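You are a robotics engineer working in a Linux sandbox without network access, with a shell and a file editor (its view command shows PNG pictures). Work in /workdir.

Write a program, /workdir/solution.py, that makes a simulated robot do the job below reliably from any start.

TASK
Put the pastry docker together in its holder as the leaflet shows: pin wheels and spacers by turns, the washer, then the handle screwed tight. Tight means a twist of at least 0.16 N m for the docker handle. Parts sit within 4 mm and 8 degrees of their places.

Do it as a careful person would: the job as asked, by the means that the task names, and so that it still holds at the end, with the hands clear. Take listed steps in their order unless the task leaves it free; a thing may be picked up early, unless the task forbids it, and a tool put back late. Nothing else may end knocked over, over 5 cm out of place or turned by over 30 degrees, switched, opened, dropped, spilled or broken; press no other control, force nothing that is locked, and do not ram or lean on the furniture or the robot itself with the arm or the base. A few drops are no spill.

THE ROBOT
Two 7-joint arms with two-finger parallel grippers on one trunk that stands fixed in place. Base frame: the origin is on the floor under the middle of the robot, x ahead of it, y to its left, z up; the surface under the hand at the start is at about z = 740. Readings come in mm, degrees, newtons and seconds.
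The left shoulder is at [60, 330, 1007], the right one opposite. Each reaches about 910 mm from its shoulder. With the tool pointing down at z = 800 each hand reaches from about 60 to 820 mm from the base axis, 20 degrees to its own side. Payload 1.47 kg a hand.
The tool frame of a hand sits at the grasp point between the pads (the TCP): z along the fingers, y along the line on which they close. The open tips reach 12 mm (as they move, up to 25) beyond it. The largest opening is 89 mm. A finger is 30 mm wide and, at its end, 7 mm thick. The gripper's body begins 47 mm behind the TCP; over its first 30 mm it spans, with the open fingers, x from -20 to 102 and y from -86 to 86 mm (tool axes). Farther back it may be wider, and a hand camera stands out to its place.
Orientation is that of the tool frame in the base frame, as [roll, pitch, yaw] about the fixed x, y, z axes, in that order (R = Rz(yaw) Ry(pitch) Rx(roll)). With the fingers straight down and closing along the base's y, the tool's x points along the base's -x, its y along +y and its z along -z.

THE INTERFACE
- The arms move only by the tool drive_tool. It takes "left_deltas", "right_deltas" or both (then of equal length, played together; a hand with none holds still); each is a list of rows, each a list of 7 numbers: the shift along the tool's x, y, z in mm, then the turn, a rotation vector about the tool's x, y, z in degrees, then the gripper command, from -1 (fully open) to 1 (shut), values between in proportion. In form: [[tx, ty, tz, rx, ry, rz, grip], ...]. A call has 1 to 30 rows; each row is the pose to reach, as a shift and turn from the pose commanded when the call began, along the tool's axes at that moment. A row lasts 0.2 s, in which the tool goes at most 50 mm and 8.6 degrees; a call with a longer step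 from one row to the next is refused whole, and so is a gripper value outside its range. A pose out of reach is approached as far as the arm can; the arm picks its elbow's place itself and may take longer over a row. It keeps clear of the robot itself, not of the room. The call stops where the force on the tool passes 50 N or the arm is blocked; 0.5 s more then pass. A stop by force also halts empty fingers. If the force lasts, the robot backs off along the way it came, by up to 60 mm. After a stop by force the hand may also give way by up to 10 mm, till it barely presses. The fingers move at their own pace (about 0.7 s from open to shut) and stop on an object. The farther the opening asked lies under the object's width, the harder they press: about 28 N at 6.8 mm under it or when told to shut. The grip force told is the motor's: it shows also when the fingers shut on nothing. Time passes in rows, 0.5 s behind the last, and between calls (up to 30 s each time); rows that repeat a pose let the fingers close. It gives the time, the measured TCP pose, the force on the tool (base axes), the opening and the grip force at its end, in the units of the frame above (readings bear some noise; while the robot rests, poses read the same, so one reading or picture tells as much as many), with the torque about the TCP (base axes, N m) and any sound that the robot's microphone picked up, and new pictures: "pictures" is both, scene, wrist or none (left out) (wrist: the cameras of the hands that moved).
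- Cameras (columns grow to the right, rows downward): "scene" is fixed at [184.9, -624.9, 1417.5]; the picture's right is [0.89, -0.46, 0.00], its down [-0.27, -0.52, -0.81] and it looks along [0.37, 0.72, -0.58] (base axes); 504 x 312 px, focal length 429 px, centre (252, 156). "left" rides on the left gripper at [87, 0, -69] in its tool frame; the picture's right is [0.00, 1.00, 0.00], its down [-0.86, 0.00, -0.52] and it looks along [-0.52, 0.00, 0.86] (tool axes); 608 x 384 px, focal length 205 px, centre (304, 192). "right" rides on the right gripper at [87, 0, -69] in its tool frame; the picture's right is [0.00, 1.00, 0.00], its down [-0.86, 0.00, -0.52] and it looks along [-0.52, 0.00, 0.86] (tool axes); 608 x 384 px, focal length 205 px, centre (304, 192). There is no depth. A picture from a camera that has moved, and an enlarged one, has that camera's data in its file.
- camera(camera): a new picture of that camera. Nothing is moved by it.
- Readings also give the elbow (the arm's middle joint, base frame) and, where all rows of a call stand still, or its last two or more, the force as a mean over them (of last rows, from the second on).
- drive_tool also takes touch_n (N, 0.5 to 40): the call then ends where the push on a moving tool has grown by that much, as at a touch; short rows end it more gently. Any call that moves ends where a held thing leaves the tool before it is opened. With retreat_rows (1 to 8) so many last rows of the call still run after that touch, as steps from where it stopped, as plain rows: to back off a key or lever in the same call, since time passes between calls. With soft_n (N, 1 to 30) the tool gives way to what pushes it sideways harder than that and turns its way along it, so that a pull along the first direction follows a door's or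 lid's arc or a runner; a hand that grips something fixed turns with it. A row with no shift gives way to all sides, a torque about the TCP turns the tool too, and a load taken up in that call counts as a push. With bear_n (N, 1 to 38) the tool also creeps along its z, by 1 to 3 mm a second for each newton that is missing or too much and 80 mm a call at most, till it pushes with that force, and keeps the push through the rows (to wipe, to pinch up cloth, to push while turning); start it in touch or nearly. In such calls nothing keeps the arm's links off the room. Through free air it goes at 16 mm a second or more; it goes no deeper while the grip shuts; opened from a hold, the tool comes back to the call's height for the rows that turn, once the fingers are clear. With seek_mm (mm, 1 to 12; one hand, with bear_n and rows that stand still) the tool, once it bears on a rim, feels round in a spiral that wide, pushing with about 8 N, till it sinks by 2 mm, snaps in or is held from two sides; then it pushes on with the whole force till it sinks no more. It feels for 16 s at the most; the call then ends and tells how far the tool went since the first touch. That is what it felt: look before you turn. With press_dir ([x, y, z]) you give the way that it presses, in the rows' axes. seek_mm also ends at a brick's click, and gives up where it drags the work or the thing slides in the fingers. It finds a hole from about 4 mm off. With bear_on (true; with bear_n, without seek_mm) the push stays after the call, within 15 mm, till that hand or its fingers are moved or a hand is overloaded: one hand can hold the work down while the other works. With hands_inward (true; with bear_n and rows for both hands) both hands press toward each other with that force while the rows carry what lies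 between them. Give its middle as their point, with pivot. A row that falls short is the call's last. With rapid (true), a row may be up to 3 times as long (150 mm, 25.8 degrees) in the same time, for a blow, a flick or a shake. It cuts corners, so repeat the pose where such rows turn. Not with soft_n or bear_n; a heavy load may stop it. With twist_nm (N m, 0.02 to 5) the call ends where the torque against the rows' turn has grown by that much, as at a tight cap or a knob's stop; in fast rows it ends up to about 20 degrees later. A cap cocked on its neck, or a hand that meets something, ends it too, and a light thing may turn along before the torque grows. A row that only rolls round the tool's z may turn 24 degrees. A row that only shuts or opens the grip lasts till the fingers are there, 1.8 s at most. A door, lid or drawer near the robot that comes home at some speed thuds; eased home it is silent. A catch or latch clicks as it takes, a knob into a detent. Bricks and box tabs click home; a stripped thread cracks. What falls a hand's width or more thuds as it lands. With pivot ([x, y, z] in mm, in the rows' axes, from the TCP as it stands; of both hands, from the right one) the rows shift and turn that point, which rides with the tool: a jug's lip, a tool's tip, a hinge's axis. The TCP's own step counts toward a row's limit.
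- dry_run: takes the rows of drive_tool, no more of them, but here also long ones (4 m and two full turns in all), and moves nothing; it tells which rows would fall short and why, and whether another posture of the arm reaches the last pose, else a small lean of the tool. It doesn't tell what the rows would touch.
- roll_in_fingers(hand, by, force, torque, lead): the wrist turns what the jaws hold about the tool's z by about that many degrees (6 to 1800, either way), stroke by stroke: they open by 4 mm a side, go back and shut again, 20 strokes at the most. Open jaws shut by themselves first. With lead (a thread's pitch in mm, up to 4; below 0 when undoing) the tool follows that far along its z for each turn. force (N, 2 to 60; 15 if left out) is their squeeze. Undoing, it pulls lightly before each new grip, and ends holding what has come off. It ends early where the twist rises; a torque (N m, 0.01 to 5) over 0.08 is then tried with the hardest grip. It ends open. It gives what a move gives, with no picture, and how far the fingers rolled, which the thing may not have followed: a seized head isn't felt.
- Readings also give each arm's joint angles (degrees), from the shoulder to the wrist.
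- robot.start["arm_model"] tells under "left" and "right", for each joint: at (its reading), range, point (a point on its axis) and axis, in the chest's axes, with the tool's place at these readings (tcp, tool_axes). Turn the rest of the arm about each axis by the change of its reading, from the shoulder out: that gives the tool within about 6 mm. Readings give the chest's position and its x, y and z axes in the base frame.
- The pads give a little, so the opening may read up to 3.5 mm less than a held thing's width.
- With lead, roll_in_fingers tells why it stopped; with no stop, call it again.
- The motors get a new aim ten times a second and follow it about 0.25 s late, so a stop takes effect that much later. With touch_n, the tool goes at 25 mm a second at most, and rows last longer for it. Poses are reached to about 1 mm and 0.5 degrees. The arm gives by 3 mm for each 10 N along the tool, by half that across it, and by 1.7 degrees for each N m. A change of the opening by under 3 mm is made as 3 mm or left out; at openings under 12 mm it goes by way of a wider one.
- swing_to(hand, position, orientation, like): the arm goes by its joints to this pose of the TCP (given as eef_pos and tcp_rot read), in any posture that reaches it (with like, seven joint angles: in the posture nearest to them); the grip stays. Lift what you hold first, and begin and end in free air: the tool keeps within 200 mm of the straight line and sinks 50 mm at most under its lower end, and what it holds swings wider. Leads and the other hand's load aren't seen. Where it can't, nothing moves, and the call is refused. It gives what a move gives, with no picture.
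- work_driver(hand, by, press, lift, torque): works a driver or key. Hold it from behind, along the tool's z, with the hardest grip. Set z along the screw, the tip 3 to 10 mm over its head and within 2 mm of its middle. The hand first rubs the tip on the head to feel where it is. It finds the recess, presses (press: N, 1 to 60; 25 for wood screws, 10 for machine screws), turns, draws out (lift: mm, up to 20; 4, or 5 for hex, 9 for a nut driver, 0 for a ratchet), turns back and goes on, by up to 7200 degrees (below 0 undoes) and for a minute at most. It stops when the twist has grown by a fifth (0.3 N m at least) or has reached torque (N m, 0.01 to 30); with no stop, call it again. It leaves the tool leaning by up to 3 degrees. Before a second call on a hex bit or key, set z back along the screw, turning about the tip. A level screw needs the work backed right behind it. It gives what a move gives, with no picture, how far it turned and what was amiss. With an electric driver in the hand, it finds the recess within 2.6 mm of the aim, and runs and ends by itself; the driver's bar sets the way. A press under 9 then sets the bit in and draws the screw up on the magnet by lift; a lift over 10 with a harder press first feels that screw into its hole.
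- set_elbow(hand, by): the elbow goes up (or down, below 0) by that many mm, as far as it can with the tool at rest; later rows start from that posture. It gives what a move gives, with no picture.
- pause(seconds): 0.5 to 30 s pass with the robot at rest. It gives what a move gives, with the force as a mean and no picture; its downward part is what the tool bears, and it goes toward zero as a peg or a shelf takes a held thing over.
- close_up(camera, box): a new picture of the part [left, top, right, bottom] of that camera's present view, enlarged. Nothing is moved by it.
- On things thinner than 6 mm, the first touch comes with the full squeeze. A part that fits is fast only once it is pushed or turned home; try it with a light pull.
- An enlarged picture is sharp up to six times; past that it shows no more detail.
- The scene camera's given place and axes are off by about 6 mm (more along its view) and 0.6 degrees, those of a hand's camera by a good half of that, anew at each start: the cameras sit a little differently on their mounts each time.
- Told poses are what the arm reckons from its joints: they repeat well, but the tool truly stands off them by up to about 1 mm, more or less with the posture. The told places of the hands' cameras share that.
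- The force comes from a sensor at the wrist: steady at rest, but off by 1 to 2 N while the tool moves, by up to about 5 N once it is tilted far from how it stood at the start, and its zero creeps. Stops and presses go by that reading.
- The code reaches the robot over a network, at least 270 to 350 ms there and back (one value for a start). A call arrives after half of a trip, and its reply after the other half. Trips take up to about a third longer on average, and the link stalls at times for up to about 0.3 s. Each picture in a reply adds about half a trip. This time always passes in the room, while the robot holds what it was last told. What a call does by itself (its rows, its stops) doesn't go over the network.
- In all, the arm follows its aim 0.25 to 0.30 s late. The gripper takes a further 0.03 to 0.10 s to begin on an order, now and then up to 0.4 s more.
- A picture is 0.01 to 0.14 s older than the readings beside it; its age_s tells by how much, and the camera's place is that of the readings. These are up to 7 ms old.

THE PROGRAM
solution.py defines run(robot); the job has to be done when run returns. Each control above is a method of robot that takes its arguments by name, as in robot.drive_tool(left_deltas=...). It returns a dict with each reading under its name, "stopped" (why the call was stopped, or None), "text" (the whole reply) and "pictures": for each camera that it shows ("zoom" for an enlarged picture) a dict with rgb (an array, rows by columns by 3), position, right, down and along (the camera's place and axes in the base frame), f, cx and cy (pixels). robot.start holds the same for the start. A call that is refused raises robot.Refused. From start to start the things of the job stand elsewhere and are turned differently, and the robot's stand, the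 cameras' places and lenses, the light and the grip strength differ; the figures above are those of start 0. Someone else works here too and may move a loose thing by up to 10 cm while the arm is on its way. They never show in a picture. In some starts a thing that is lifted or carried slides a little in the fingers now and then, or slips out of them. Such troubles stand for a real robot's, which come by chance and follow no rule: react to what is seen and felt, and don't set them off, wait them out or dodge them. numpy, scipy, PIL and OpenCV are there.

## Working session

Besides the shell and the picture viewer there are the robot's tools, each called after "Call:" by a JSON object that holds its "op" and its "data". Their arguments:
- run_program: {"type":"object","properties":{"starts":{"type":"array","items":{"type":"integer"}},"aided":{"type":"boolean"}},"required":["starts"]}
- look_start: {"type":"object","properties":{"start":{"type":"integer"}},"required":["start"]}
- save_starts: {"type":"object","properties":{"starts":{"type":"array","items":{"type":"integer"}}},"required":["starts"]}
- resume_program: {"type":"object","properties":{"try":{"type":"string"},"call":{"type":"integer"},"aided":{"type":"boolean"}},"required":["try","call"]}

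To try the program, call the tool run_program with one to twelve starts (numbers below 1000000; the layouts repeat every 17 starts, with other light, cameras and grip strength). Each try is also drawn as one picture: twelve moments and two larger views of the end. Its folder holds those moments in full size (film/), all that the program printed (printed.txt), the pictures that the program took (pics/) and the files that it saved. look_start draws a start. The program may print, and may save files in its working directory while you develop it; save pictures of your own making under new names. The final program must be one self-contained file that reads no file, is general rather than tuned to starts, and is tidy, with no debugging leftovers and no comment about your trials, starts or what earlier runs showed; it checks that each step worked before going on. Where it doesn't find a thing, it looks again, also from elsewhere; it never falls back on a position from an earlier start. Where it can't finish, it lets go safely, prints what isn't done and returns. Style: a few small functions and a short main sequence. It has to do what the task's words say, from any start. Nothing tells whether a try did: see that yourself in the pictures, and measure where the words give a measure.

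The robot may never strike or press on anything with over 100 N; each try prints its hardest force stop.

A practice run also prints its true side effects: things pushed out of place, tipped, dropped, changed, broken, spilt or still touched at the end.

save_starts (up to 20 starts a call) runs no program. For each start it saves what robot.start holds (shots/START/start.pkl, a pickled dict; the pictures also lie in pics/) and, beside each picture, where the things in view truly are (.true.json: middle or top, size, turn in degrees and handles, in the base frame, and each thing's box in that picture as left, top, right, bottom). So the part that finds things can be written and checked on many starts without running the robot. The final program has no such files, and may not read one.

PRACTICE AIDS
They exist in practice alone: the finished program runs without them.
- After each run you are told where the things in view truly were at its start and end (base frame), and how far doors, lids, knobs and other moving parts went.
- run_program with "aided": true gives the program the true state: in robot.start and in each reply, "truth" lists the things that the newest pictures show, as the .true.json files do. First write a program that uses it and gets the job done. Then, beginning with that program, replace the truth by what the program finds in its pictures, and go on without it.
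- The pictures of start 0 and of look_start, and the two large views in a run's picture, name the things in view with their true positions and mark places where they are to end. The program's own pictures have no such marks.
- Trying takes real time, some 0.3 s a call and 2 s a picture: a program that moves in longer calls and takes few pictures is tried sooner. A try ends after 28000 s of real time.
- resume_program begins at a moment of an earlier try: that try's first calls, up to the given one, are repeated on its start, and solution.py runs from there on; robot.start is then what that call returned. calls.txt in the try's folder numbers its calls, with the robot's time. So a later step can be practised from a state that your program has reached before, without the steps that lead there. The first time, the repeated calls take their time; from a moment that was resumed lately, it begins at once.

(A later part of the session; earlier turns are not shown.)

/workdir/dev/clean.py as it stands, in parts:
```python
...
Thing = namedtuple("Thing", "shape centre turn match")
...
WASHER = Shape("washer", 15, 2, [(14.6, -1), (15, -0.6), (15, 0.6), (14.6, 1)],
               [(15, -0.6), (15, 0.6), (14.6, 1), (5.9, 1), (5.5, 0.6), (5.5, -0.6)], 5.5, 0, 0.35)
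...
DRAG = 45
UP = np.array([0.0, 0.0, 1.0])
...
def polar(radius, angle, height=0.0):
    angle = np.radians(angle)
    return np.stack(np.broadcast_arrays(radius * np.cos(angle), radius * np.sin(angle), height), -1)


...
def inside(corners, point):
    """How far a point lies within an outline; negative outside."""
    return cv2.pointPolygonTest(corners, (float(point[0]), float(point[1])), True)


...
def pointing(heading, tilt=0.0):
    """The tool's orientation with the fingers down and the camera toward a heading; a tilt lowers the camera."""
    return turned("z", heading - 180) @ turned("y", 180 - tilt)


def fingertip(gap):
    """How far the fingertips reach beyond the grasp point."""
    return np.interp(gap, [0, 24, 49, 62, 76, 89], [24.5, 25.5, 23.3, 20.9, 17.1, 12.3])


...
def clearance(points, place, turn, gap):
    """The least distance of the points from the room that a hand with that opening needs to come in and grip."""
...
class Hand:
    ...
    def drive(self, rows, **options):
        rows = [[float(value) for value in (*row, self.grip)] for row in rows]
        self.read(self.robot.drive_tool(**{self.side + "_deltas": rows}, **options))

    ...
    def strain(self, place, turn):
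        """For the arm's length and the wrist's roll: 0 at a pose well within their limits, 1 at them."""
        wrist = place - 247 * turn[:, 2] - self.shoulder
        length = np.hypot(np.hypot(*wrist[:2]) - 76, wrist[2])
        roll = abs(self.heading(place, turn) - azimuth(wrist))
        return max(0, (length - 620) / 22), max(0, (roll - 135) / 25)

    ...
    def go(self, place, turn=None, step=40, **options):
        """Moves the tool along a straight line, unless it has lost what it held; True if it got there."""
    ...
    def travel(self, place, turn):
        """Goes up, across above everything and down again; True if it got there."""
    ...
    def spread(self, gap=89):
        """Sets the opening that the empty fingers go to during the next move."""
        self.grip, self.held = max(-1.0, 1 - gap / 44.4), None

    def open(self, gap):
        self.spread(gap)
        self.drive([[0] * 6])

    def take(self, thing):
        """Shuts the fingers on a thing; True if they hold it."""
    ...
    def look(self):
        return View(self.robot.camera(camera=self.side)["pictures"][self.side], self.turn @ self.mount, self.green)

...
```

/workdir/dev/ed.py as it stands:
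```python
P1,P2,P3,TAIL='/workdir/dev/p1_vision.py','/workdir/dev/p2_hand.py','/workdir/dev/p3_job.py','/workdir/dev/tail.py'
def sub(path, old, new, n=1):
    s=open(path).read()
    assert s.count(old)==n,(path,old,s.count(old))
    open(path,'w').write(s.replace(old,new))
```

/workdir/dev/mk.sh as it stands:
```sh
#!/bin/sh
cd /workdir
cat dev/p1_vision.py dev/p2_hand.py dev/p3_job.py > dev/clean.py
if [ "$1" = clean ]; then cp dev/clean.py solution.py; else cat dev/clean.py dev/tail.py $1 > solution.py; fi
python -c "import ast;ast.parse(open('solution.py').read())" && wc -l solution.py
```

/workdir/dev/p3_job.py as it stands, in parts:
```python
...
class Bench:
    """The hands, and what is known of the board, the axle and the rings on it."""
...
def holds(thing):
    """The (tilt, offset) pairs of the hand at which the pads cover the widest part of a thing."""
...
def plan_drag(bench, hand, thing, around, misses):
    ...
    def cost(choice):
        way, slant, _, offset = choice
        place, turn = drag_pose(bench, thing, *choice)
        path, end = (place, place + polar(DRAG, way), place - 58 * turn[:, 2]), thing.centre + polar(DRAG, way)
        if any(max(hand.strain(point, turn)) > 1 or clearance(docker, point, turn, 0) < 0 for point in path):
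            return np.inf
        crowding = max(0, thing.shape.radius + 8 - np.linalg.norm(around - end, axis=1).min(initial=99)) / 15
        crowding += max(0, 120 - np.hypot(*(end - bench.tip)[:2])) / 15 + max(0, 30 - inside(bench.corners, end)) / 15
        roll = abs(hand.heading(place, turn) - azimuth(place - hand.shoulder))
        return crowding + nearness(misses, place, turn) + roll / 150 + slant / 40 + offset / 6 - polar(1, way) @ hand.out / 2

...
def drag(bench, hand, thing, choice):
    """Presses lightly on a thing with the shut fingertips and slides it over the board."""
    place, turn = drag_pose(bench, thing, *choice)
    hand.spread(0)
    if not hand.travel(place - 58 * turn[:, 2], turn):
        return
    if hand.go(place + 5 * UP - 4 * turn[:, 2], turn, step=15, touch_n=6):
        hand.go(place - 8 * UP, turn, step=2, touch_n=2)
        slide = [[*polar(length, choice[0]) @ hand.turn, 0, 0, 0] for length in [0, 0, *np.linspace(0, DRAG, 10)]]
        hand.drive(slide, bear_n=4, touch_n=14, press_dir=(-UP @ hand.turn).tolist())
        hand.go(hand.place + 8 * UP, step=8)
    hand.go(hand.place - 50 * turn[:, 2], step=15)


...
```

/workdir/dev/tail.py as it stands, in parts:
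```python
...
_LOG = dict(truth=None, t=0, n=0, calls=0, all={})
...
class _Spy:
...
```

```bash
cd /workdir; sed -n 88,350p runs/021_start43/log.txt | cut -c1-200 | sed 's/stops so far: 1, the hardest at 55 N//' | grep -v "axle True" | head -230
```

```text
[199 349s]   pick True gap 24.0
[201 355s]     drive_tool right [585.5, -172.8, 972.9] gap 0.0 ['heard: thud']
[201 355s]   DROPPED spacer at [ -5.4 -53.9  40.9] gap 0.0
[201 355s]   put_on False [ 585.5 -172.8  972.9]
[204 358s]   on_axle False spacer [ 589.3 -116.8  888.8] tilt 1.8 az 31 match 0.31 err [-0.7  3.2  6.8] truetilt 0
[210 363s]   recognise spacer [ 580.9 -212.9  766. ] -> spacer [ 580.8 -215.8  767.6] tilt 90.3 az -30 match 0.63 err [-1.2 -0.8  0.6] truetilt 90
[211 363s]   recognise handle [ 701.8 -358.8  766. ] -> handle [ 699.  -352.   769.1] tilt 88.3 az -83 match 0.67 err [-1.  -1.   1.1] truetilt 89
[211 363s]   pegs 97 [ 573.1 -234.3  766. ]
[211 363s]   plan right None
[211 363s]   plan left None
[211 363s]   plan_drag right (285, 25, 1, 0)
[215 384s]     drive_tool right [582.9, -220.2, 801.9] gap 0.0 ['stopped in row 8 (right hand): the force on the tool changed by as much as was asked; the commanded pose now l']
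[218 390s]   DRAG [ 599.4 -284.4  843.9]
[228 403s]   recognise spacer [ 581. -210.  766.] -> spacer [ 581.5 -213.4  766.6] tilt 90.2 az -29 match 0.64 err [-1.5 -0.4  0.6] truetilt 90
[229 403s]   recognise handle [ 701.5 -359.4  766. ] -> handle [ 698.6 -351.7  768.9] tilt 89.6 az -82 match 0.70 err [-1.4 -0.7  0.9] truetilt 89
[229 403s]   pegs 118 [ 573.7 -233.4  766. ]
[229 403s]   plan right None
[229 403s]   plan left None
[229 403s]   plan_drag right (210, 25, 1, 0)
[233 421s]     drive_tool right [577.8, -214.8, 801.0] gap 0.0 ['stopped in row 8 (right hand): the force on the tool changed by as much as was asked; the commanded pose now l']
[236 427s]   DRAG [ 519.8 -248.   843.3]
[246 440s]   recognise spacer [ 582.9 -211.5  766. ] -> spacer [ 583.2 -214.6  766.6] tilt 90.1 az -30 match 0.64 err [-0.8  0.4  0.6] truetilt 90
[247 440s]   recognise handle [ 701.2 -357.6  766. ] -> handle [ 698.9 -351.6  768.7] tilt 90.0 az -83 match 0.68 err [-1.1 -0.6  0.7] truetilt 89
[247 440s]   pegs 115 [ 574.1 -233.6  766. ]
[247 440s]   plan_drag right (210, 25, -1, 0)
[252 465s]     drive_tool right [579.8, -216.9, 800.8] gap 0.0 ['stopped in row 9 (right hand): the force on the tool changed by as much as was asked; the commanded pose now l']
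[255 471s]   DRAG [ 522.4 -250.7  843.5]
[266 489s]   recognise spacer [ 584. -213.  766.] -> spacer [ 584.3 -214.7  766.3] tilt 90.0 az -30 match 0.63 err [-1.7  0.3  0.3] truetilt 90
[267 489s]   recognise handle [ 701.3 -357.7  766. ] -> handle [ 698.6 -351.9  769.3] tilt 89.3 az -82 match 0.70 err [-1.4 -0.9  1.3] truetilt 89
[267 489s]   pegs 132 [ 580.1 -233.7  766. ]
[267 489s]   plan right None
[267 489s]   plan left None
[267 489s]   plan_drag right (315, 25, -1, 0)
[271 507s]     drive_tool right [587.7, -217.8, 801.0] gap 0.0 ['stopped in row 8 (right hand): the force on the tool changed by as much as was asked; the commanded pose now l']
[274 513s]   DRAG [ 634.3 -264.9  845.8]
[284 525s]   recognise spacer [ 597.  -227.8  766. ] -> spacer [ 597.5 -225.5  760.2] tilt 0.0 az 0 match 0.70 err [-1.5  0.5  0.2] truetilt 180
[285 525s]   recognise handle [ 701.5 -357.5  766. ] -> handle [ 698.9 -351.8  768.7] tilt 89.4 az -83 match 0.70 err [-1.1 -0.8  0.7] truetilt 89
[285 525s]   pegs 116 [ 580.3 -234.1  766. ]
[285 525s]   plan right (30, 0, 0)
[290 542s]     drive_tool right [599.9, -225.9, 779.3] gap 36.0 ['stopped in row 10 (right hand): the force on the tool changed by as much as was asked; the commanded pose now ']
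[291 544s]   take False [ 599.8 -225.9  779.2] gap 0.0 spacer [ 599.3 -225.6  761. ] tilt 0.0 az 0 match 0.64 err [0.3 0.4 1. ] truetilt 180
[293 547s]   pick False gap 36.0
[303 560s]   recognise spacer [ 647.9 -305.3  766. ] -> spacer [ 648.6 -303.6  758.6] tilt 0.0 az 0 match 0.71 err [-0.4  0.4 -1.4] truetilt 180
[304 560s]   recognise handle [ 701.6 -357.6  766. ] -> handle [ 698.7 -351.9  769.3] tilt 88.2 az -83 match 0.69 err [-1.3 -0.9  1.3] truetilt 89
[304 560s]   pegs 156 [ 682.6 -323.2  766. ]
[304 560s]   plan_drag right (255, 25, 1, 0)
[308 576s]     drive_tool right [647.2, -308.6, 788.6] gap 0.0 ['stopped in row 7 (right hand): the force on the tool changed by as much as was asked; the commanded pose now l']
[311 583s]   DRAG [ 630.  -372.5  839.1]
[321 595s]   recognise spacer [ 636.9 -347.6  766. ] -> spacer [ 637.5 -346.3  759.9] tilt 0.9 az -8 match 0.75 err [-0.5 -0.3 -0.1] truetilt 180
[322 595s]   recognise handle [ 701.5 -357.3  766. ] -> handle [ 699. -352.  769.] tilt 88.8 az -83 match 0.70 err [-1. -1.  1.] truetilt 89
[322 595s]   pegs 97 [ 672.1 -328.8  766. ]
[322 595s]   plan right (225, 0, 0)
[327 610s]     drive_tool right [637.2, -346.5, 779.4] gap 36.0 ['stopped in row 10 (right hand): the force on the tool changed by as much as was asked; the commanded pose now ']
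[328 612s]   take True [ 637.4 -346.4  780.2] gap 23.2 spacer [ 637.5 -346.5  761.1] tilt 0.9 az -8 match 0.81 err [-0.5 -0.5  1.1] truetilt 180
[329 613s]   pick True gap 23.2
[332 618s]   inspect True gap 23.2 spacer [ 589.6 -111.5  955. ] tilt 0.2 az -143 match 0.72 err [-0.4 -0.5  0. ] truetilt 179 [-0.1  0.5 20.4]
[336 626s]     drive_tool right [590.5, -120.8, 921.6] gap 23.2 ['stopped in row 13 (right hand): the force on the tool changed by as much as was asked; the commanded pose now ']
[336 626s]   put_on True [ 590.5 -120.8  921.6]
[341 632s] RING 8 spacer cpu 109
[344 633s]   recognise pin wheel [663.5  55.7 766. ] -> pin wheel [664.9  54.5 761.2] tilt 0.0 az 0 match 0.52 err [-0.1 -0.5  1.2] truetilt 0
[344 633s]   pegs 150 [672.5  64.8 766. ]
[344 633s]   plan left (90, 16, 0)
[349 648s]     drive_tool left [664.9, 61.2, 777.4] gap 68.8 ['stopped in row 10 (left hand): the force on the tool changed by as much as was asked; the commanded pose now l']
[350 650s]   take True [665.8  61.2 780.2] gap 56.8 pin wheel [665.2  56.1 760.4] tilt 0.5 az 119 match 0.47 err [0.2 1.1 0.4] truetilt 0
[351 651s]   pick True gap 56.8
[354 655s]   inspect True gap 56.8 pin wheel [ 589.4 -136.5  954.8] tilt 0.1 az -90 match 0.43 err [ 0.4  0.5 -0.2] truetilt 1 [ 0.7  0.7 21.3]
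[358 664s]     drive_tool left [590.2, -113.9, 931.3] gap 56.8 ['stopped in row 11 (left hand): the force on the tool changed by as much as was asked; the commanded pose now l']
[358 664s]   put_on True [ 590.2 -113.9  931.3]
[363 672s] RING 9 pin wheel cpu 117
[366 673s]   recognise washer [ 652.7 -232.9  766. ] -> washer [ 654.4 -228.   760.9] tilt 0.0 az 0 match 0.71 err [-0.6  2.  -3.1] truetilt 0
[367 673s]   recognise handle [ 700.4 -356.   766. ] -> handle [ 698.7 -351.9  769. ] tilt 88.8 az -83 match 0.68 err [-1.3 -0.9  1. ] truetilt 89
[367 673s]   plan right (270, 0, 0)
[373 689s]   take True [ 654.4 -230.   781.3] gap 29.6 washer [ 654.6 -230.   763.8] tilt 0.0 az 0 match 0.78 err [-0.4 -0.  -0.2] truetilt 0
[374 690s]   pick True gap 29.6
[376 696s]     drive_tool right [590.8, -110.4, 969.5] gap 0.0 ['heard: thud']
[376 696s]   DROPPED washer at [ 0.1  8.5 37.5] gap 0.0
[376 696s]   put_on False [ 590.8 -110.4  969.5]
[379 699s]   on_axle False washer [ 586.1 -116.8  913.7] tilt 6.1 az -129 match 0.25 err [-30.9  44.2 157.7] truetilt 0
[381 705s]     drive_tool right [591.2, -118.2, 941.3] gap 16.4 ['stopped in row 13 (right hand): the force on the tool changed by as much as was asked; the commanded pose now ']
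[381 705s]   TAMP [ 591.2 -118.2  941.3]
[384 708s]   on_axle False washer [ 586.3 -120.3  917.7] tilt 5.6 az -158 match 0.27 err [-30.7  40.7 161.7] truetilt 0
[390 714s]   recognise washer [ 614.7 -168.9  766. ] -> washer [ 616.  -161.3  756.2] tilt 0.0 az 0 match 0.78 err [-1.  -0.3  0.2] truetilt 0
[391 714s]   recognise handle [ 700.  -331.3  766. ] -> handle [ 699.  -351.9  768.4] tilt 90.0 az -83 match 0.68 err [-1.  -0.9  0.4] truetilt 89
[391 714s]   pegs 19 [ 610.6 -118.8  766. ]
[391 714s]   plan right None
[391 714s]   plan left None
[391 714s]   plan_drag right (285, 35, 1, 0)
[396 733s]     drive_tool right [618.7, -170.6, 780.2] gap 0.0 ['stopped in row 7 (right hand): the force on the tool changed by as much as was asked; the commanded pose now l']
[399 739s]   DRAG [ 638.  -241.4  826.8]
[409 756s]   recognise washer [ 627.1 -208.   766. ] -> washer [ 628.3 -200.8  755.2] tilt 0.0 az 0 match 0.78 err [-0.7  1.2 -0.8] truetilt 0
[410 756s]   recognise handle [ 702.3 -370.8  766. ] -> handle [ 699.  -351.8  768.5] tilt 89.8 az -82 match 0.70 err [-1.  -0.8  0.5] truetilt 89
[410 756s]   pegs 217 [ 628.5 -230.   766. ]
[410 756s]   plan right (330, 0, 0)
[416 775s]     drive_tool right [629.5, -201.4, 779.0] gap 41.6 ['stopped in row 10 (right hand): the force on the tool changed by as much as was asked; the commanded pose now ']
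[417 778s]     drive_tool right [629.4, -201.7, 781.5] gap 0.0 ['stopped in row 1 (right hand): the held thing left the tool; the commanded pose is now the measured one']
[417 778s]   take False [ 629.4 -201.7  781.5] gap 0.0 washer [ 629.3 -202.   756.8] tilt 0.0 az 0 match 0.82 err [ 0.3 -0.   0.8] truetilt 0
[419 781s]   pick False gap 42.4
[429 797s]   recognise washer [ 637. -194.  766.] -> washer [ 638.9 -187.3  756.6] tilt 0.0 az 0 match 0.78 err [-1.1 -0.3  0.6] truetilt 0
[430 797s]   recognise handle [ 699.9 -357.3  766. ] -> handle [ 698.7 -352.1  769.2] tilt 88.5 az -83 match 0.68 err [-1.3 -1.1  1.2] truetilt 89
[430 797s]   pegs 160 [ 648.  -226.1  766. ]
[430 797s]   plan_drag right (330, 25, 1, 0)
[435 819s]     drive_tool right [643.6, -189.5, 781.3] gap 0.0 ['stopped in row 7 (right hand): the force on the tool changed by as much as was asked; the commanded pose now l']
[438 825s]     drive_tool right [684.9, -213.7, 796.1] gap 0.0 ['right hand out of reach, approached as far as the arm can: row 1 (row 1: the arm is stretched; short by 3.0 mm']
[438 825s]     SHORT right [ 700.1 -222.9  832.5] [ 684.9 -213.7  796.1] turn off None
[438 825s]   DRAG [ 684.9 -213.7  796.1]
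[448 841s]   recognise washer [ 668.9 -212.3  766. ] -> washer [ 671.7 -206.1  757.1] tilt 0.0 az 0 match 0.78 err [-1.3 -0.1  1.1] truetilt 0
[449 841s]   recognise handle [ 701.7 -364.1  766. ] -> handle [ 698.8 -351.8  769. ] tilt 90.1 az -82 match 0.70 err [-1.2 -0.8  1. ] truetilt 89
[449 841s]   pegs 143 [ 651.8 -234.1  766. ]
[449 841s]   plan right (255, 0, 0)
[455 858s]   take True [ 673.6 -205.5  780. ] gap 30.0 washer [ 672.8 -206.2  756.6] tilt 0.0 az 0 match 0.86 err [-0.2 -0.2  0.6] truetilt 0
[456 860s]   pick True gap 30.0
[458 863s]     drive_tool right [615.6, -140.6, 976.2] gap 0.0 ['heard: thud', 'stopped in row 3 (right hand): the held thing left the tool; the commanded pose is now the measured one']
[458 863s]   put_on False [ 615.6 -140.6  976.2]
[461 866s]   on_axle False washer [ 586.9 -124.3  920.9] tilt 6.1 az -162 match 0.26 err [-52.1  59.7 164.9] truetilt 0
[463 872s]     drive_tool right [589.5, -118.6, 941.1] gap 17.2 ['stopped in row 14 (right hand): the force on the tool changed by as much as was asked; the commanded pose now ']
[463 872s]   TAMP [ 589.5 -118.6  941.1]
[466 875s]   on_axle False washer [ 587.2 -124.6  921.4] tilt 6.3 az -164 match 0.25 err [-51.8  59.4 165.4] truetilt 0
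[472 881s]   recognise washer [ 635.9 -191.3  766. ] -> washer [ 637.8 -183.9  756.4] tilt 0.0 az 0 match 0.79 err [-1.2  0.1  0.4] truetilt 0
[473 881s]   recognise handle [ 699.8 -353.9  766. ] -> handle [ 698.9 -351.9  768.8] tilt 88.5 az -83 match 0.68 err [-1.1 -0.9  0.8] truetilt 89
[473 881s]   pegs 167 [ 647.3 -225.1  766. ]
[473 881s]   plan right None
[473 881s]   plan left None
[473 881s]   plan_drag right (330, 25, 1, 0)
[478 902s]     drive_tool right [642.4, -186.6, 781.3] gap 0.0 ['stopped in row 7 (right hand): the force on the tool changed by as much as was asked; the commanded pose now l']
[481 908s]     drive_tool right [685.6, -212.5, 804.2] gap 0.0 ['right hand out of reach, approached as far as the arm can: row 2 (row 2: the arm is stretched; short by 7.0 mm']
[481 908s]     SHORT right [ 699.2 -219.9  831.9] [ 685.6 -212.5  804.2] turn off None
[481 908s]   DRAG [ 685.6 -212.5  804.2]
[491 925s]   recognise washer [ 668.1 -208.8  766. ] -> washer [ 670.  -202.6  756.5] tilt 0.0 az 0 match 0.78 err [-1.   0.4  0.5] truetilt 0
[492 925s]   recognise handle [ 702.  -372.6  766. ] -> handle [ 699.  -351.8  768.9] tilt 90.2 az -82 match 0.70 err [-1.  -0.8  0.9] truetilt 89
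[492 925s]   pegs 145 [ 652. -234.  766.]
[492 925s]   plan right (270, 0, 0)
[498 942s]   take True [ 671.8 -202.6  779.9] gap 27.6 washer [ 670.6 -202.8  756.1] tilt 0.0 az 0 match 0.85 err [-0.4  0.2  0.1] truetilt 0
[499 943s]     drive_tool right [672.0, -202.3, 781.6] gap 0.0 ['stopped in row 1 (right hand): the held thing left the tool; the commanded pose is now the measured one']
[501 946s]   pick False gap 42.0
[511 958s]   recognise washer [ 687.1 -208.4  766. ] -> washer [ 689.  -203.8  759.9] tilt 1.7 az 58 match 0.77 err [-2.  -1.8  3.9] truetilt 0
[512 958s]   recognise handle [ 702.  -369.8  766. ] -> handle [ 699.1 -351.8  769. ] tilt 89.6 az -82 match 0.71 err [-0.9 -0.8  1. ] truetilt 89
[512 958s]   pegs 143 [ 652.1 -233.9  766. ]
[512 958s]   plan_drag right (255, 25, 1, 0)
[516 973s]     drive_tool right [688.9, -207.8, 781.1] gap 0.0 ['stopped in row 9 (right hand): the force on the tool changed by as much as was asked; the commanded pose now l']
[519 980s]   DRAG [ 670.1 -272.1  832.3]
[529 992s]   recognise washer [ 676.2 -245.5  766. ] -> washer [ 680.1 -240.3  755.2] tilt 0.0 az 0 match 0.77 err [-0.9  0.7 -0.8] truetilt 0
[530 992s]   recognise handle [ 701.1 -357.3  766. ] -> handle [ 699.  -351.6  768.2] tilt 89.4 az -83 match 0.70 err [-1.  -0.6  0.2] truetilt 89
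[530 992s]   pegs 142 [ 652.1 -234.2  766. ]
[530 992s]   plan right (345, 0, 0)
[536 1010s]     drive_tool right [682.2, -241.9, 781.7] gap 0.0 ['stopped in row 1 (right hand): the held thing left the tool; the commanded pose is now the measured one']
[536 1010s]   take False [ 682.2 -241.9  781.7] gap 0.0 washer [ 681.  -241.4  756.9] tilt 0.0 az 0 match 0.83 err [-0.  -0.4  0.9] truetilt 0
[538 1013s]   pick False gap 42.0
[548 1025s]   recognise washer [ 682.1 -234.2  766. ] -> washer [ 685.2 -228.8  757.6] tilt 0.0 az 0 match 0.80 err [-1.8 -0.8  1.6] truetilt 0
[549 1025s]   recognise handle [ 701.2 -356.8  766. ] -> handle [ 698.7 -351.8  769. ] tilt 88.8 az -83 match 0.69 err [-1.3 -0.8  1. ] truetilt 89
[549 1025s]   pegs 140 [ 652.  -233.7  766. ]
[549 1025s]   plan right (30, 0, 0)
[555 1043s]   take True [ 688.7 -227.7  779.9] gap 29.6 washer [ 687.  -228.3  756.9] tilt 0.0 az 0 match 0.82 err [-0.  -0.3  0.9] truetilt 0
[556 1044s]     drive_tool right [686.5, -227.3, 781.7] gap 0.0 ['', 'stopped in row 3 (right hand): the force on the tool passed its limit at 55 N (the readings ar
[557 1046s]     drive_tool right [686.9, -228.1, 782.8] gap 41.6 ['']
[558 1048s]     drive_tool right [686.6, -228.3, 834.6] gap 41.6 ['']
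[558 1048s]   pick False gap 41.6
[559 1049s]     drive_tool right [686.6, -228.5, 974.0] gap 88.8 ['']
[560 1054s]     drive_tool right [420.2, -299.7, 1079.8] gap 88.8 ['']
[561 1055s]     swing_to right [420.0, -300.0, 1080.2] gap 88.8 ['']
[562 1056s]     drive_tool left [589.6, 70.7, 1000.1] gap 88.8 ['']
[564 1058s]     drive_tool left [588.5, 70.7, 1000.1] gap 88.8 ['']
[566 1061s]     drive_tool right [589.4, -309.4, 1001.1] gap 88.8 ['']
[568 1061s]   recognise washer [ 681.2 -233.2  766. ] -> washer [ 684.3 -227.3  756. ] tilt 0.0 az 0 match 0.80 err [-0.7  0.7 -0. ] truetilt 0
[569 1061s]   recognise handle [ 701.3 -357.3  766. ] -> handle [ 698.7 -351.9  769.4] tilt 89.0 az -83 match 0.70 err [-1.3 -0.9  1.4] truetilt 89
[569 1061s]   pegs 141 [ 652.  -234.1  766. ]
[569 1061s]   plan_drag right (240, 25, -1, 0)
[570 1072s]     drive_tool right [644.7, -269.2, 982.3] gap 0.0 ['']
[571 1075s]     drive_tool right [670.1, -252.5, 975.0] gap 0.0 ['']
[572 1077s]     drive_tool right [670.3, -252.7, 835.2] gap 0.0 ['']
[573 1080s]     drive_tool right [680.8, -232.7, 790.4] gap 0.0 ['']
[574 1082s]     drive_tool right [682.7, -231.0, 780.9] gap 0.0 ['', 'stopped in row 8 (right hand): the force on the tool changed by as much as was asked; the comm
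[575 1085s]     drive_tool right [660.3, -268.6, 780.9] gap 0.0 ['']
[576 1087s]     drive_tool right [658.9, -269.9, 785.9] gap 0.0 ['']
[577 1088s]     drive_tool right [648.7, -287.9, 831.8] gap 0.0 ['']
[577 1088s]   DRAG [ 648.7 -287.9  831.8]
[578 1090s]     drive_tool right [648.2, -288.4, 974.3] gap 88.8 ['']
[579 1096s]     drive_tool right [492.4, -296.3, 1047.1] gap 88.8 ['']
[580 1099s]     drive_tool right [420.5, -300.6, 1080.2] gap 88.8 ['']
[581 1101s]     swing_to right [420.0, -299.8, 1080.1] gap 88.8 ['']
[582 1102s]     drive_tool left [589.5, 70.9, 999.9] gap 88.8 ['']
[584 1104s]     drive_tool left [588.6, 70.6, 1000.2] gap 88.8 ['']
[586 1106s]     drive_tool right [589.8, -309.7, 1000.4] gap 88.8 ['']
[588 1106s]   recognise washer [ 661.1 -266.2  766. ] -> washer [ 664.4 -261.   754.3] tilt 0.0 az 0 match 0.77 err [-0.6  1.  -1.7] truetilt 0
[589 1106s]   recognise handle [ 701.4 -357.   766. ] -> handle [ 698.8 -351.8  768.8] tilt 89.7 az -82 match 0.69 err [-1.2 -0.8  0.8] truetilt 89
[589 1106s]   pegs 203 [ 666.2 -258.1  766. ]
[589 1106s]   plan right (285, 0, 0)
[590 1113s]     drive_tool right [663.8, -261.4, 975.7] gap 41.6 ['']
[591 1116s]     drive_tool right [665.1, -261.5, 833.6] gap 41.6 ['']
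[593 1119s]     drive_tool right [664.6, -261.4, 817.0] gap 41.6 ['']
[594 1122s]     drive_tool right [664.7, -261.3, 778.7] gap 41.6 ['']
[595 1123s]     drive_tool right [664.5, -261.5, 780.1] gap 30.0 ['']
[595 1123s]   take True [ 664.5 -261.5  780.1] gap 30.0 washer [ 664.7 -261.8  755.8] tilt 0.0 az 0 match 0.83 err [-0.3  0.2 -0.2] truetilt 0
[596 1124s]     drive_tool right [664.8, -261.5, 802.3] gap 30.0 ['']
[596 1124s]   pick True gap 30.0
[597 1126s]     drive_tool right [664.2, -261.8, 974.0] gap 30.0 ['']
[598 1128s]     drive_tool right [589.4, -110.2, 976.7] gap 30.0 ['']
[599 1128s]   inspect True gap 30.0 washer [ 589.8 -110.6  952.6] tilt 0.2 az -117 match 0.85 err [-0.2  0.4 -0.4] truetilt 0 [ 0.5 -0.4 24.1]
[601 1132s]     drive_tool right [589.4, -113.0, 973.4] gap 0.0 ['heard: thud', '', 'stopped in row 1 (right hand): the held thing left the tool; the commanded pose
[601 1132s]   put_on False [ 589.4 -113.   973.4]
[602 1133s]     drive_tool right [589.4, -113.1, 973.4] gap 42.4 ['']
[603 1135s]     drive_tool right [589.3, -192.5, 976.2] gap 88.8 ['']
[604 1135s]   on_axle False washer [ 592.4 -121.1  918.1] tilt 10.0 az -15 match 0.27 
[605 1137s]     drive_tool right [589.6, -119.8, 967.5] gap 16.8 ['']
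[606 1140s]     drive_tool right [590.0, -119.6, 941.3] gap 16.8 ['', 'stopped in row 13 (right hand): the force on the tool changed by as much as was asked; the co
[606 1140s]   TAMP [ 590.  -119.6  941.3]
[607 1142s]     drive_tool right [589.7, -120.4, 975.1] gap 88.4 ['']
[608 1144s]     drive_tool right [589.0, -191.9, 975.6] gap 88.4 ['']
[609 1144s]   on_axle False washer [ 592.  -124.8  921. ] tilt 4.8 az -8 match 0.27 
[610 1146s]     drive_tool right [589.5, -310.2, 1000.4] gap 88.4 ['']
[611 1147s]     drive_tool left [589.5, 69.5, 1000.0] gap 88.8 ['']
[613 1149s]     drive_tool right [589.8, -310.6, 1000.2] gap 88.4 ['']
[615 1151s]     drive_tool left [589.5, 69.6, 1000.1] gap 88.8 ['']
[617 1151s]   recognise washer [764.5 -78.4 766. ] -> washer [ 773.5 -103.3  738.7] tilt 0.0 az 0 match 0.66 
[618 1151s]   recognise handle [757.5 -82.3 766. ] -> None
[618 1151s]   plan left None
[618 1151s]   plan right None
[618 1151s]   plan_drag left None
[618 1151s]   plan_drag right None
[619 1156s]     drive_tool right [589.8, -310.6, 1000.2] gap 88.4 ['']
[621 1159s]     drive_tool left [479.1, 10.6, 999.5] gap 88.8 ['']
[623 1159s]   recognise washer [750.5 -87.4 766. ] -> washer [ 774.1 -103.8  739.4] tilt 0.0 az 0 match 0.65 
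[624 1159s]   recognise handle [750.1 -88.8 766. ] -> None
[624 1159s]   pegs 87 [724.1 -99.2 766. ]
[624 1159s]   plan left None
[624 1159s]   plan right None
[624 1159s]   plan_drag left None
[624 1159s]   plan_drag right None
[625 1165s]     drive_tool right [479.0, -250.6, 999.2] gap 88.4 ['']
[627 1165s]   recognise washer [ 748.5 -119.4  766. ] -> washer [ 770.5 -100.6  741.7] tilt 1.3 az -3 match 0.68 
[628 1165s]   recognise handle [ 750.5 -117.6  766. ] -> None
```

```bash
cd /workdir; cat > dev/x_wash.py <<'EOF'

def run(robot):
    try:
        spy = _Spy(robot)
        spy.start = dict(robot.pause(seconds=0.5), pictures={s: robot.camera(camera=s)["pictures"][s] for s in ("left", "right")})
        bench = Bench(spy)
        hand = bench.hands[1]
        hand.spread(); hand.travel(np.r_[640, -260, 1000.], hand.square)
        def where():
            hand.look()
            return np.array([t for t in _LOG["truth"] if t["name"] == "brass washer"][0]["centre"], float)
        spot = np.array([560., -330, 756])
        for trial in range(24):
            press, gap = [(0, 42), (12, 42), (22, 42), (12, 36)][trial % 4]
            heading = [270, 240, 300, 215, 325, 270][trial // 4]
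            c = where()
            turn = pointing(heading)
            hand.spread(gap)
            place = np.r_[c[:2], 753 + fingertip(gap)]
            if trial == 0:
                hand.travel(place + 58 * UP, turn)
            hand.go(place + 40 * UP, turn)
            hand.go(place + 8 * UP, turn, step=15)
            hand.go(place, turn, step=4, touch_n=5)
            z0 = hand.place[2]
            if press:
                hand.drive([[0] * 6] * 5, bear_n=press)
            z1 = hand.place[2]
            ok = hand.take(Thing(WASHER, c, np.eye(3), 1))
            z2, g2 = hand.place[2], hand.gap
            lifted = shaken = False
            deep = None
            if ok:
                hand.go(hand.place + 25 * UP, step=8)
                lifted = hand.holds()
            if lifted:
                deep = round(where()[2] - hand.place[2], 1)
                p = hand.place.copy()
                for d in ([0, 0, 40], [0, 0, 0], [40, 0, 0], [0, 0, 0], [0, 40, 0], [0, 0, 0]):
                    hand.go(p + d)
                shaken = hand.holds()
            if shaken:
                hand.go(np.r_[672, -195, hand.place[2]])
                hand.go(np.r_[672, -195, 782])
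            hand.open(gap)
            hand.go(np.r_[hand.place[:2], 830])
            print(trial, press, gap, heading, c, "z %.1f %.1f %.1f gap %.1f" % (z0, z1, z2, g2), ok, lifted, shaken, deep)
    except Exception:
        print(_tb.format_exc()[-300:])
EOF
dev/mk.sh dev/x_wash.py; sed -n 436,446p runs/021_start43/calls.txt
```

```text
1168 solution.py
436 822.3 s drive_tool
437 823.6 s drive_tool
438 824.6 s drive_tool
439 826.5 s drive_tool
440 831.8 s drive_tool
441 833.2 s swing_to
442 835.9 s drive_tool
443 836.2 s close_up
444 838.1 s drive_tool
445 838.4 s camera
446 841.0 s drive_tool
```

Call:
{"op": "resume_program", "data": {"try": "021_start43", "call": 441, "aided": true}}

```text
start 43: the program ran to its end; ended at 848 s after 11 calls; force stops 0; side effects: dk washer is still touched; picture: runs/022_start43/film.png
truly, at the start (base frame, mm): pin wheel middle [675.0, 95.0, 767.0], turned -90.0 degrees; spacer middle [505.0, -230.0, 764.0], turned -90.0 degrees; pin wheel middle [675.0, -5.0, 767.0], turned -83.0 degrees; spacer middle [505.0, -295.0, 764.0], turned -90.0 degrees; pin wheel middle [585.0, 95.0, 767.0], turned -76.0 degrees; spacer middle [575.0, -230.0, 764.0], turned -90.0 degrees; pin wheel middle [585.0, -5.0, 767.0], turned -69.0 degrees; spacer middle [575.0, -295.0, 764.0], turned -90.0 degrees; pin wheel middle [502.0, 45.0, 767.0], turned -62.0 degrees; brass washer middle [655.0, -230.0, 764.0], turned -90.0 degrees; docker handle middle [700.0, -351.0, 768.0], turned -173.0 degrees; docker axle middle [590.0, -120.0, 844.0], turned -90.0 degrees; green prep board middle [590.0, -120.0, 770.0], turned -90.0 degrees
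truly, at the end (base frame, mm): pin wheel middle [590.0, -120.0, 911.0], turned -90.0 degrees; pin wheel middle [590.0, -120.0, 852.0], turned -97.0 degrees; pin wheel middle [590.0, -120.0, 891.0], turned -76.0 degrees; pin wheel middle [590.0, -120.0, 832.0], turned -72.0 degrees; pin wheel middle [590.0, -120.0, 871.0], turned -62.0 degrees; brass washer middle [684.0, -206.0, 756.0], turned -108.0 degrees; docker handle middle [700.0, -351.0, 768.0], turned -173.0 degrees; docker axle middle [590.0, -120.0, 844.0], turned -90.0 degrees; green prep board middle [590.0, -120.0, 770.0], turned -90.0 degrees; docker leaflet middle [885.0, -22.0, 873.0], turned -88.0 degrees
 "solution.py", line 1094, in <lambda>
    _wrap(Hand, "take", lambda r, h, t: (_say("  take", r, h.place, "gap", h.gap, _show(t)), _keep("pre", _LOG["view"], t)))
                                                                                                          ~~~~^^^^^^^^
KeyError: 'view'
```

```bash
cd /workdir; sed -i 's/        spot = np.array(\[560., -330, 756\])/        hand.close_up(np.r_[670., -205, 756], 30)/' dev/x_wash.py; grep -n "close_up" dev/x_wash.py; dev/mk.sh dev/x_wash.py; cat runs/022_start43/log.txt | cut -c1-200
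```

```text
12:        hand.close_up(np.r_[670., -205, 756], 30)
1168 solution.py
[8 848s]     drive_tool right [674.6, -205.3, 781.8] gap 0.0 ['stopped in row 1 (right hand): the held thing left the tool; the commanded pose is now the measured one']
[8 848s]   take False [ 674.6 -205.3  781.8] gap 0.0 washer [ 673. -206.  756.] tilt 0.0 az 0 match 1.00 err [0. 0. 0.] truetilt 0
```

Call:
{"op": "resume_program", "data": {"try": "021_start43", "call": 441, "aided": true}}

```text
start 43: the program ran to its end; ended at 1200 s after 261 calls; force stops 2, the hardest at 52 N; side effects: none; picture: runs/023_start43/film.png
truly, at the start (base frame, mm): pin wheel middle [675.0, 95.0, 767.0], turned -90.0 degrees; spacer middle [505.0, -230.0, 764.0], turned -90.0 degrees; pin wheel middle [675.0, -5.0, 767.0], turned -83.0 degrees; spacer middle [505.0, -295.0, 764.0], turned -90.0 degrees; pin wheel middle [585.0, 95.0, 767.0], turned -76.0 degrees; spacer middle [575.0, -230.0, 764.0], turned -90.0 degrees; pin wheel middle [585.0, -5.0, 767.0], turned -69.0 degrees; spacer middle [575.0, -295.0, 764.0], turned -90.0 degrees; pin wheel middle [502.0, 45.0, 767.0], turned -62.0 degrees; brass washer middle [655.0, -230.0, 764.0], turned -90.0 degrees; docker handle middle [700.0, -351.0, 768.0], turned -173.0 degrees; docker axle middle [590.0, -120.0, 844.0], turned -90.0 degrees; green prep board middle [590.0, -120.0, 770.0], turned -90.0 degrees
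truly, at the end (base frame, mm): pin wheel middle [583.0, -121.0, 911.0], turned -91.0 degrees; pin wheel middle [582.0, -121.0, 852.0], turned -98.0 degrees; pin wheel middle [583.0, -121.0, 891.0], turned -77.0 degrees; pin wheel middle [582.0, -121.0, 832.0], turned -74.0 degrees; pin wheel middle [582.0, -121.0, 871.0], turned -63.0 degrees; brass washer middle [664.0, -218.0, 756.0], turned -94.0 degrees; docker handle middle [686.0, -355.0, 768.0], turned -175.0 degrees; docker axle middle [582.0, -121.0, 844.0], turned -92.0 degrees; green prep board middle [582.0, -121.0, 770.0], turned -92.0 degrees; docker leaflet middle [885.0, -22.0, 873.0], turned -88.0 degrees
0 0 42 270 [ 673. -206.  756.] z 779.1 779.1 781.3 gap 0.0 False False False None
1 12 42 270 [ 684. -206.  756.] z 778.7 778.4 779.9 gap 27.6 True True True -23.0
2 22 42 270 [ 672. -196.  756.] z 778.8 778.7 781.3 gap 0.0 False False False None
3 12 36 270 [ 698. -194.  756.] z 779.4 779.6 779.7 gap 27.6 True True True -23.8
4 0 42 240 [ 672. -196.  756.] z 778.7 778.7 780.1 gap 29.6 True True False -23.4
5 12 42 240 [ 674. -198.  756.] z 779.0 778.5 781.7 gap 0.0 False False False None
6 22 42 240 [ 684. -199.  756.] z 778.7 778.4 780.0 gap 27.6 True True True -23.2
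7 12 36 240 [ 672. -198.  756.] z 779.4 779.3 779.9 gap 27.6 True True True -23.5
8 0 42 300 [ 672. -196.  756.] z 786.6 786.6 786.7 gap 0.0 False False False None
9 12 42 300 [ 672. -196.  756.] z 778.7 778.5 779.8 gap 29.6 True False False None
10 22 42 300 [ 680. -194.  756.] z 778.6 778.8 780.0 gap 28.0 True False False None
11 12 36 300 [ 691. -187.  756.] z 779.2 779.0 783.5 gap 15.6 False False False None
12 0 42 215 [ 702. -181.  756.] z 778.8 778.8 780.1 gap 27.6 True True True -23.8
13 12 42 215 [ 670. -195.  756.] z 778.7 778.5 779.9 gap 27.6 True True True -23.3
14 22 42 215 [ 671. -196.  756.] z 778.6 779.1 779.8 gap 27.6 True True False -24.0
15 12 36 215 [ 670. -199.  756.] z 779.5 779.4 781.8 gap 0.0 False False False None
16 0 42 325 [ 679. -207.  756.] z 786.5 786.5 785.9 gap 0.0 False False False None
17 12 42 325 [ 679. -207.  756.] z 786.8 786.5 781.4 gap 0.0 False False False None
18 22 42 325 [ 676. -212.  756.] z 791.4 791.0 781.5 gap 0.0 False False False None
19 12 36 325 [ 674. -215.  756.] z 792.3 792.1 784.0 gap 0.0 False False False None
20 0 42 270 [ 673. -216.  756.] z 791.6 791.6 790.3 gap 0.0 False False False None
21 12 42 270 [ 673. -216.  756.] z 791.6 791.4 782.3 gap 0.0 False False False None
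22 22 42 270 [ 669. -217.  756.] z 791.7 790.9 781.6 gap 0.0 False False False None
23 12 36 270 [ 665. -218.  756.] z 792.2 791.9 783.9 gap 0.0 False False False None
```

```bash
cd /workdir; cat > dev/x_wash.py <<'EOF'

def run(robot):
    try:
        spy = _Spy(robot)
        spy.start = dict(robot.pause(seconds=0.5), pictures={s: robot.camera(camera=s)["pictures"][s] for s in ("left", "right")})
        bench = Bench(spy)
        hand = bench.hands[1]
        hand.spread(); hand.travel(np.r_[640, -260, 1000.], hand.square)
        def where():
            hand.look()
            return np.array([t for t in _LOG["truth"] if t["name"] == "brass washer"][0]["centre"], float)
        for trial in range(32):
            steps = [(28.5,), (33, 28.5), (26,), (34, 31, 28, 0)][trial % 4]
            gap = 40
            heading = [270, 250, 290, 230, 310, 270, 260, 280][trial // 4]
            c = where()
            turn = pointing(heading)
            hand.spread(gap)
            place = np.r_[c[:2], 753 + fingertip(gap)]
            if trial == 0:
                hand.travel(place + 58 * UP, turn)
            hand.go(place + 40 * UP, turn)
            hand.go(place + 8 * UP, turn, step=15)
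            hand.go(place, turn, step=4, touch_n=5)
            z0 = hand.place[2]
            for s in steps:
                hand.open(s)
            hand.held = Thing(WASHER, np.zeros(3), np.eye(3), 1)
            ok = hand.holds()
            z2, g2 = hand.place[2], hand.gap
            lifted = shaken = False
            deep = None
            if ok:
                hand.go(hand.place + 25 * UP, step=8)
                deep = round(where()[2] - hand.place[2], 1)
                lifted = deep > -30
            if lifted:
                p = hand.place.copy()
                for d in ([0, 0, 40], [0, 0, 0], [40, 0, 0], [0, 0, 0], [0, 40, 0], [0, 0, 0]):
                    hand.go(p + d)
                shaken = where()[2] - hand.place[2] > -30
            if shaken:
                hand.go(np.r_[560, -357, hand.place[2]])
                hand.go(np.r_[560, -357, 782])
            hand.open(gap)
            hand.go(np.r_[hand.place[:2], 830])
            print(trial, steps, heading, c, "z %.1f %.1f gap %.1f" % (z0, z2, g2), ok, lifted, shaken, deep)
    except Exception:
        print(_tb.format_exc()[-300:])
EOF
dev/mk.sh dev/x_wash.py
```

```text
1168 solution.py
```

Call:
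{"op": "resume_program", "data": {"try": "021_start43", "call": 441, "aided": true}}

```text
start 43: the program ran to its end; ended at 1417 s after 474 calls; force stops 0; side effects: none; picture: runs/024_start43/film.png
truly, at the start (base frame, mm): pin wheel middle [675.0, 95.0, 767.0], turned -90.0 degrees; spacer middle [505.0, -230.0, 764.0], turned -90.0 degrees; pin wheel middle [675.0, -5.0, 767.0], turned -83.0 degrees; spacer middle [505.0, -295.0, 764.0], turned -90.0 degrees; pin wheel middle [585.0, 95.0, 767.0], turned -76.0 degrees; spacer middle [575.0, -230.0, 764.0], turned -90.0 degrees; pin wheel middle [585.0, -5.0, 767.0], turned -69.0 degrees; spacer middle [575.0, -295.0, 764.0], turned -90.0 degrees; pin wheel middle [502.0, 45.0, 767.0], turned -62.0 degrees; brass washer middle [655.0, -230.0, 764.0], turned -90.0 degrees; docker handle middle [700.0, -351.0, 768.0], turned -173.0 degrees; docker axle middle [590.0, -120.0, 844.0], turned -90.0 degrees; green prep board middle [590.0, -120.0, 770.0], turned -90.0 degrees
truly, at the end (base frame, mm): pin wheel middle [591.0, -117.0, 911.0], turned -90.0 degrees; pin wheel middle [591.0, -117.0, 852.0], turned -97.0 degrees; pin wheel middle [591.0, -117.0, 891.0], turned -76.0 degrees; pin wheel middle [591.0, -117.0, 832.0], turned -72.0 degrees; pin wheel middle [591.0, -117.0, 871.0], turned -62.0 degrees; brass washer middle [560.0, -357.0, 756.0], turned -102.0 degrees; docker handle middle [701.0, -348.0, 768.0], turned -174.0 degrees; docker axle middle [591.0, -117.0, 844.0], turned -90.0 degrees; green prep board middle [591.0, -117.0, 770.0], turned -90.0 degrees
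9 779.8 gap 29.2 True True True -23.1
2 (26,) 270 [ 561. -357.  756.] z 779.0 780.0 gap 29.2 True False False -34.4
3 (34, 31, 28, 0) 270 [ 566. -357.  756.] z 778.9 779.9 gap 27.6 True True True -24.0
4 (28.5,) 250 [ 561. -358.  756.] z 779.0 779.7 gap 30.0 True True False -23.7
5 (33, 28.5) 250 [ 560. -358.  756.] z 778.8 779.9 gap 30.0 True False False -45.7
6 (26,) 250 [ 561. -358.  756.] z 778.9 782.2 gap 26.4 True False False -50.2
7 (34, 31, 28, 0) 250 [ 568. -360.  756.] z 778.8 782.3 gap 0.0 False False False None
8 (28.5,) 290 [ 567. -360.  756.] z 779.0 780.1 gap 30.0 True True False -23.8
9 (33, 28.5) 290 [ 567. -361.  756.] z 779.0 779.7 gap 30.0 True False False -46.4
10 (26,) 290 [ 567. -360.  756.] z 778.9 779.8 gap 29.6 True True True -23.3
11 (34, 31, 28, 0) 290 [ 561. -358.  756.] z 779.2 781.6 gap 0.0 False False False None
12 (28.5,) 230 [ 575. -353.  756.] z 779.1 780.3 gap 28.4 True True True -27.0
13 (33, 28.5) 230 [ 584. -352.  756.] z 779.0 779.8 gap 29.6 True True True -24.0
14 (26,) 230 [ 560. -358.  756.] z 779.1 782.2 gap 26.0 True False False -50.5
15 (34, 31, 28, 0) 230 [ 567. -362.  756.] z 779.0 780.0 gap 29.2 True False False -40.6
16 (28.5,) 310 [ 572. -367.  756.] z 778.9 779.7 gap 28.8 True False False -47.7
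17 (33, 28.5) 310 [ 572. -367.  756.] z 778.9 779.8 gap 28.8 True False False -45.3
18 (26,) 310 [ 571. -367.  756.] z 779.1 779.9 gap 27.6 True True True -23.1
19 (34, 31, 28, 0) 310 [ 559. -357.  756.] z 778.9 779.9 gap 27.6 True True True -23.5
20 (28.5,) 270 [ 560. -357.  756.] z 779.0 779.7 gap 29.2 True False False -48.4
21 (33, 28.5) 270 [ 561. -356.  756.] z 779.0 779.9 gap 28.4 True False False -47.4
22 (26,) 270 [ 562. -357.  756.] z 778.9 779.8 gap 27.6 True True True -23.3
23 (34, 31, 28, 0) 270 [ 561. -357.  756.] z 779.0 779.8 gap 27.6 True True True -23.8
24 (28.5,) 260 [ 560. -357.  756.] z 778.9 779.8 gap 29.2 True True True -23.1
25 (33, 28.5) 260 [ 560. -358.  756.] z 779.1 779.8 gap 29.2 True False False -46.2
26 (26,) 260 [ 561. -358.  756.] z 778.9 779.8 gap 27.6 True True False -23.7
27 (34, 31, 28, 0) 260 [ 561. -358.  756.] z 778.9 779.9 gap 27.6 True True True -23.0
28 (28.5,) 280 [ 560. -357.  756.] z 779.0 779.7 gap 30.0 True True False -24.1
29 (33, 28.5) 280 [ 554. -359.  756.] z 778.8 779.9 gap 30.0 True False False -33.7
30 (26,) 280 [ 552. -360.  756.] z 778.9 779.8 gap 29.6 True True False -23.3
31 (34, 31, 28, 0) 280 [ 556. -363.  756.] z 779.0 779.7 gap 28.0 True True True -23.4
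```

```bash
cd /workdir/dev; python - <<'EOF'
from ed import *
sub(P3, '''        path, end = (place, place + polar(DRAG, way), place - 58 * turn[:, 2]), thing.centre + polar(DRAG, way)
        if any(max(hand.strain(point, turn)) > 1 or clearance(docker, point, turn, 0) < 0 for point in path):
            return np.inf
        crowding = max(0, thing.shape.radius + 8 - np.linalg.norm(around - end, axis=1).min(initial=99)) / 15
        crowding += max(0, 120 - np.hypot(*(end - bench.tip)[:2])) / 15 + max(0, 30 - inside(bench.corners, end)) / 15
''', '''        path, end = place + polar(np.linspace(0, DRAG, 4), way), thing.centre + polar(DRAG, way)
        if any(max(hand.strain(point, turn)) > 1 or clearance(docker, point, turn, 0) < 0
               for point in (*path[::3], *(path[::3] - 58 * turn[:, 2]))):
            return np.inf
        gaps = [np.linalg.norm(around - thing.centre - point + place, axis=1).min(initial=99) for point in path[1:]]
        crowding = sum(max(0, thing.shape.radius + 8 - gap) for gap in gaps) / 20
        crowding += sum(max(0, 3 - clearance(around, point, turn, 0)) for point in path) / 4
        crowding += max(0, 120 - np.hypot(*(end - bench.tip)[:2])) / 15 + max(0, 30 - inside(bench.corners, end)) / 15
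''')
sub(P3, "hand.drive(slide, bear_n=4, touch_n=14,", "hand.drive(slide, bear_n=4, touch_n=8,")
EOF
cd ..; dev/mk.sh dev/x_res.py; grep -n "DROPPED\|RING\|plan_drag\|DRAG\|pick " runs/021_start67/log.txt | cut -c1-120 | tail -32; grep -n "DROPPED\|RING\|plan_drag\|DRAG\|pick " runs/021_start44/log.txt | cut -c1-120 | tail -22
```

```text
1152 solution.py
90:[205 355s]   pick True gap 54.7
95:[217 375s] RING 7 pin wheel cpu 65
101:[228 394s]   pick True gap 23.9
107:[240 413s] RING 8 spacer cpu 72
111:[250 439s]   pick True gap 55.7
117:[262 460s] RING 9 pin wheel cpu 85
122:[273 480s]   pick True gap 29.7
124:[275 485s]   DROPPED washer at [ 0.1  8.2 37.2] gap 0.0
136:[291 503s]   plan_drag right (270, 25, 1, 0)
138:[299 532s]   DRAG [ 614.  -163.8  832.1]
149:[320 573s]   pick False gap 41.6
154:[331 586s]   plan_drag right (285, 25, 1, 0)
156:[338 609s]   DRAG [ 644.9 -186.1  831.6]
164:[357 646s]   pick True gap 27.6
174:[377 678s]   pick True gap 29.7
185:[391 698s]   plan_drag left (60, 25, -1, 0)
187:[399 721s]   DRAG [693.6  74.3 831.9]
194:[419 758s]   pick False gap 42.3
198:[429 774s]   plan_drag left (90, 25, -1, 0)
201:[437 797s]   DRAG [688.5 116.2 831.7]
208:[455 832s]   pick False gap 42.1
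216:[473 867s]   pick False gap 42.1
220:[483 881s]   plan_drag left (105, 25, -1, 0)
223:[490 901s]   DRAG [678.3 151.4 831.7]
230:[508 935s]   pick False gap 42.1
237:[526 968s]   pick False gap 42.1
241:[536 982s]   plan_drag left (105, 25, 1, 0)
243:[544 1008s]   DRAG [668.  173.  831.5]
250:[564 1048s]   pick False gap 42.3
257:[584 1087s]   pick False gap 42.3
261:[595 1105s]   plan_drag left (180, 25, -1, 0)
264:[602 1123s]   DRAG [613.5 109.9 831. ]
93:[203 371s]   DROPPED spacer at [ -3.1 -28.   43.3] gap 0.0
104:[218 390s]   plan_drag right (270, 45, 1, 0)
106:[226 416s]   DRAG [ 581.9 -210.4  826.7]
113:[244 450s]   pick True gap 24.0
119:[256 469s] RING 8 spacer cpu 79
124:[266 493s]   pick True gap 56.0
132:[285 534s]   pick False gap 68.8
138:[302 566s]   pick True gap 56.0
144:[314 588s] RING 9 pin wheel cpu 111
151:[326 608s]   pick True gap 30.0
153:[327 612s]   DROPPED washer at [  65.9 -110.7   43.4] gap 0.0
161:[337 620s]   plan_drag right (300, 25, 1, 0)
164:[345 645s]   DRAG [ 596.9 -187.6  835. ]
172:[365 684s]   pick False gap 42.5
177:[376 697s]   plan_drag right (300, 45, 1, 0)
179:[384 723s]   DRAG [ 639.5 -235.2  817.5]
186:[402 757s]   pick True gap 27.5
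192:[414 774s] RING 10 washer cpu 138
197:[427 796s]   pick True gap 27.2
201:[430 804s]   DROPPED handle at [  -7.8 -152.8   42.2] gap 0.0
209:[447 838s]   pick True gap 27.5
221:[474 892s]   pick True gap 27.2
```

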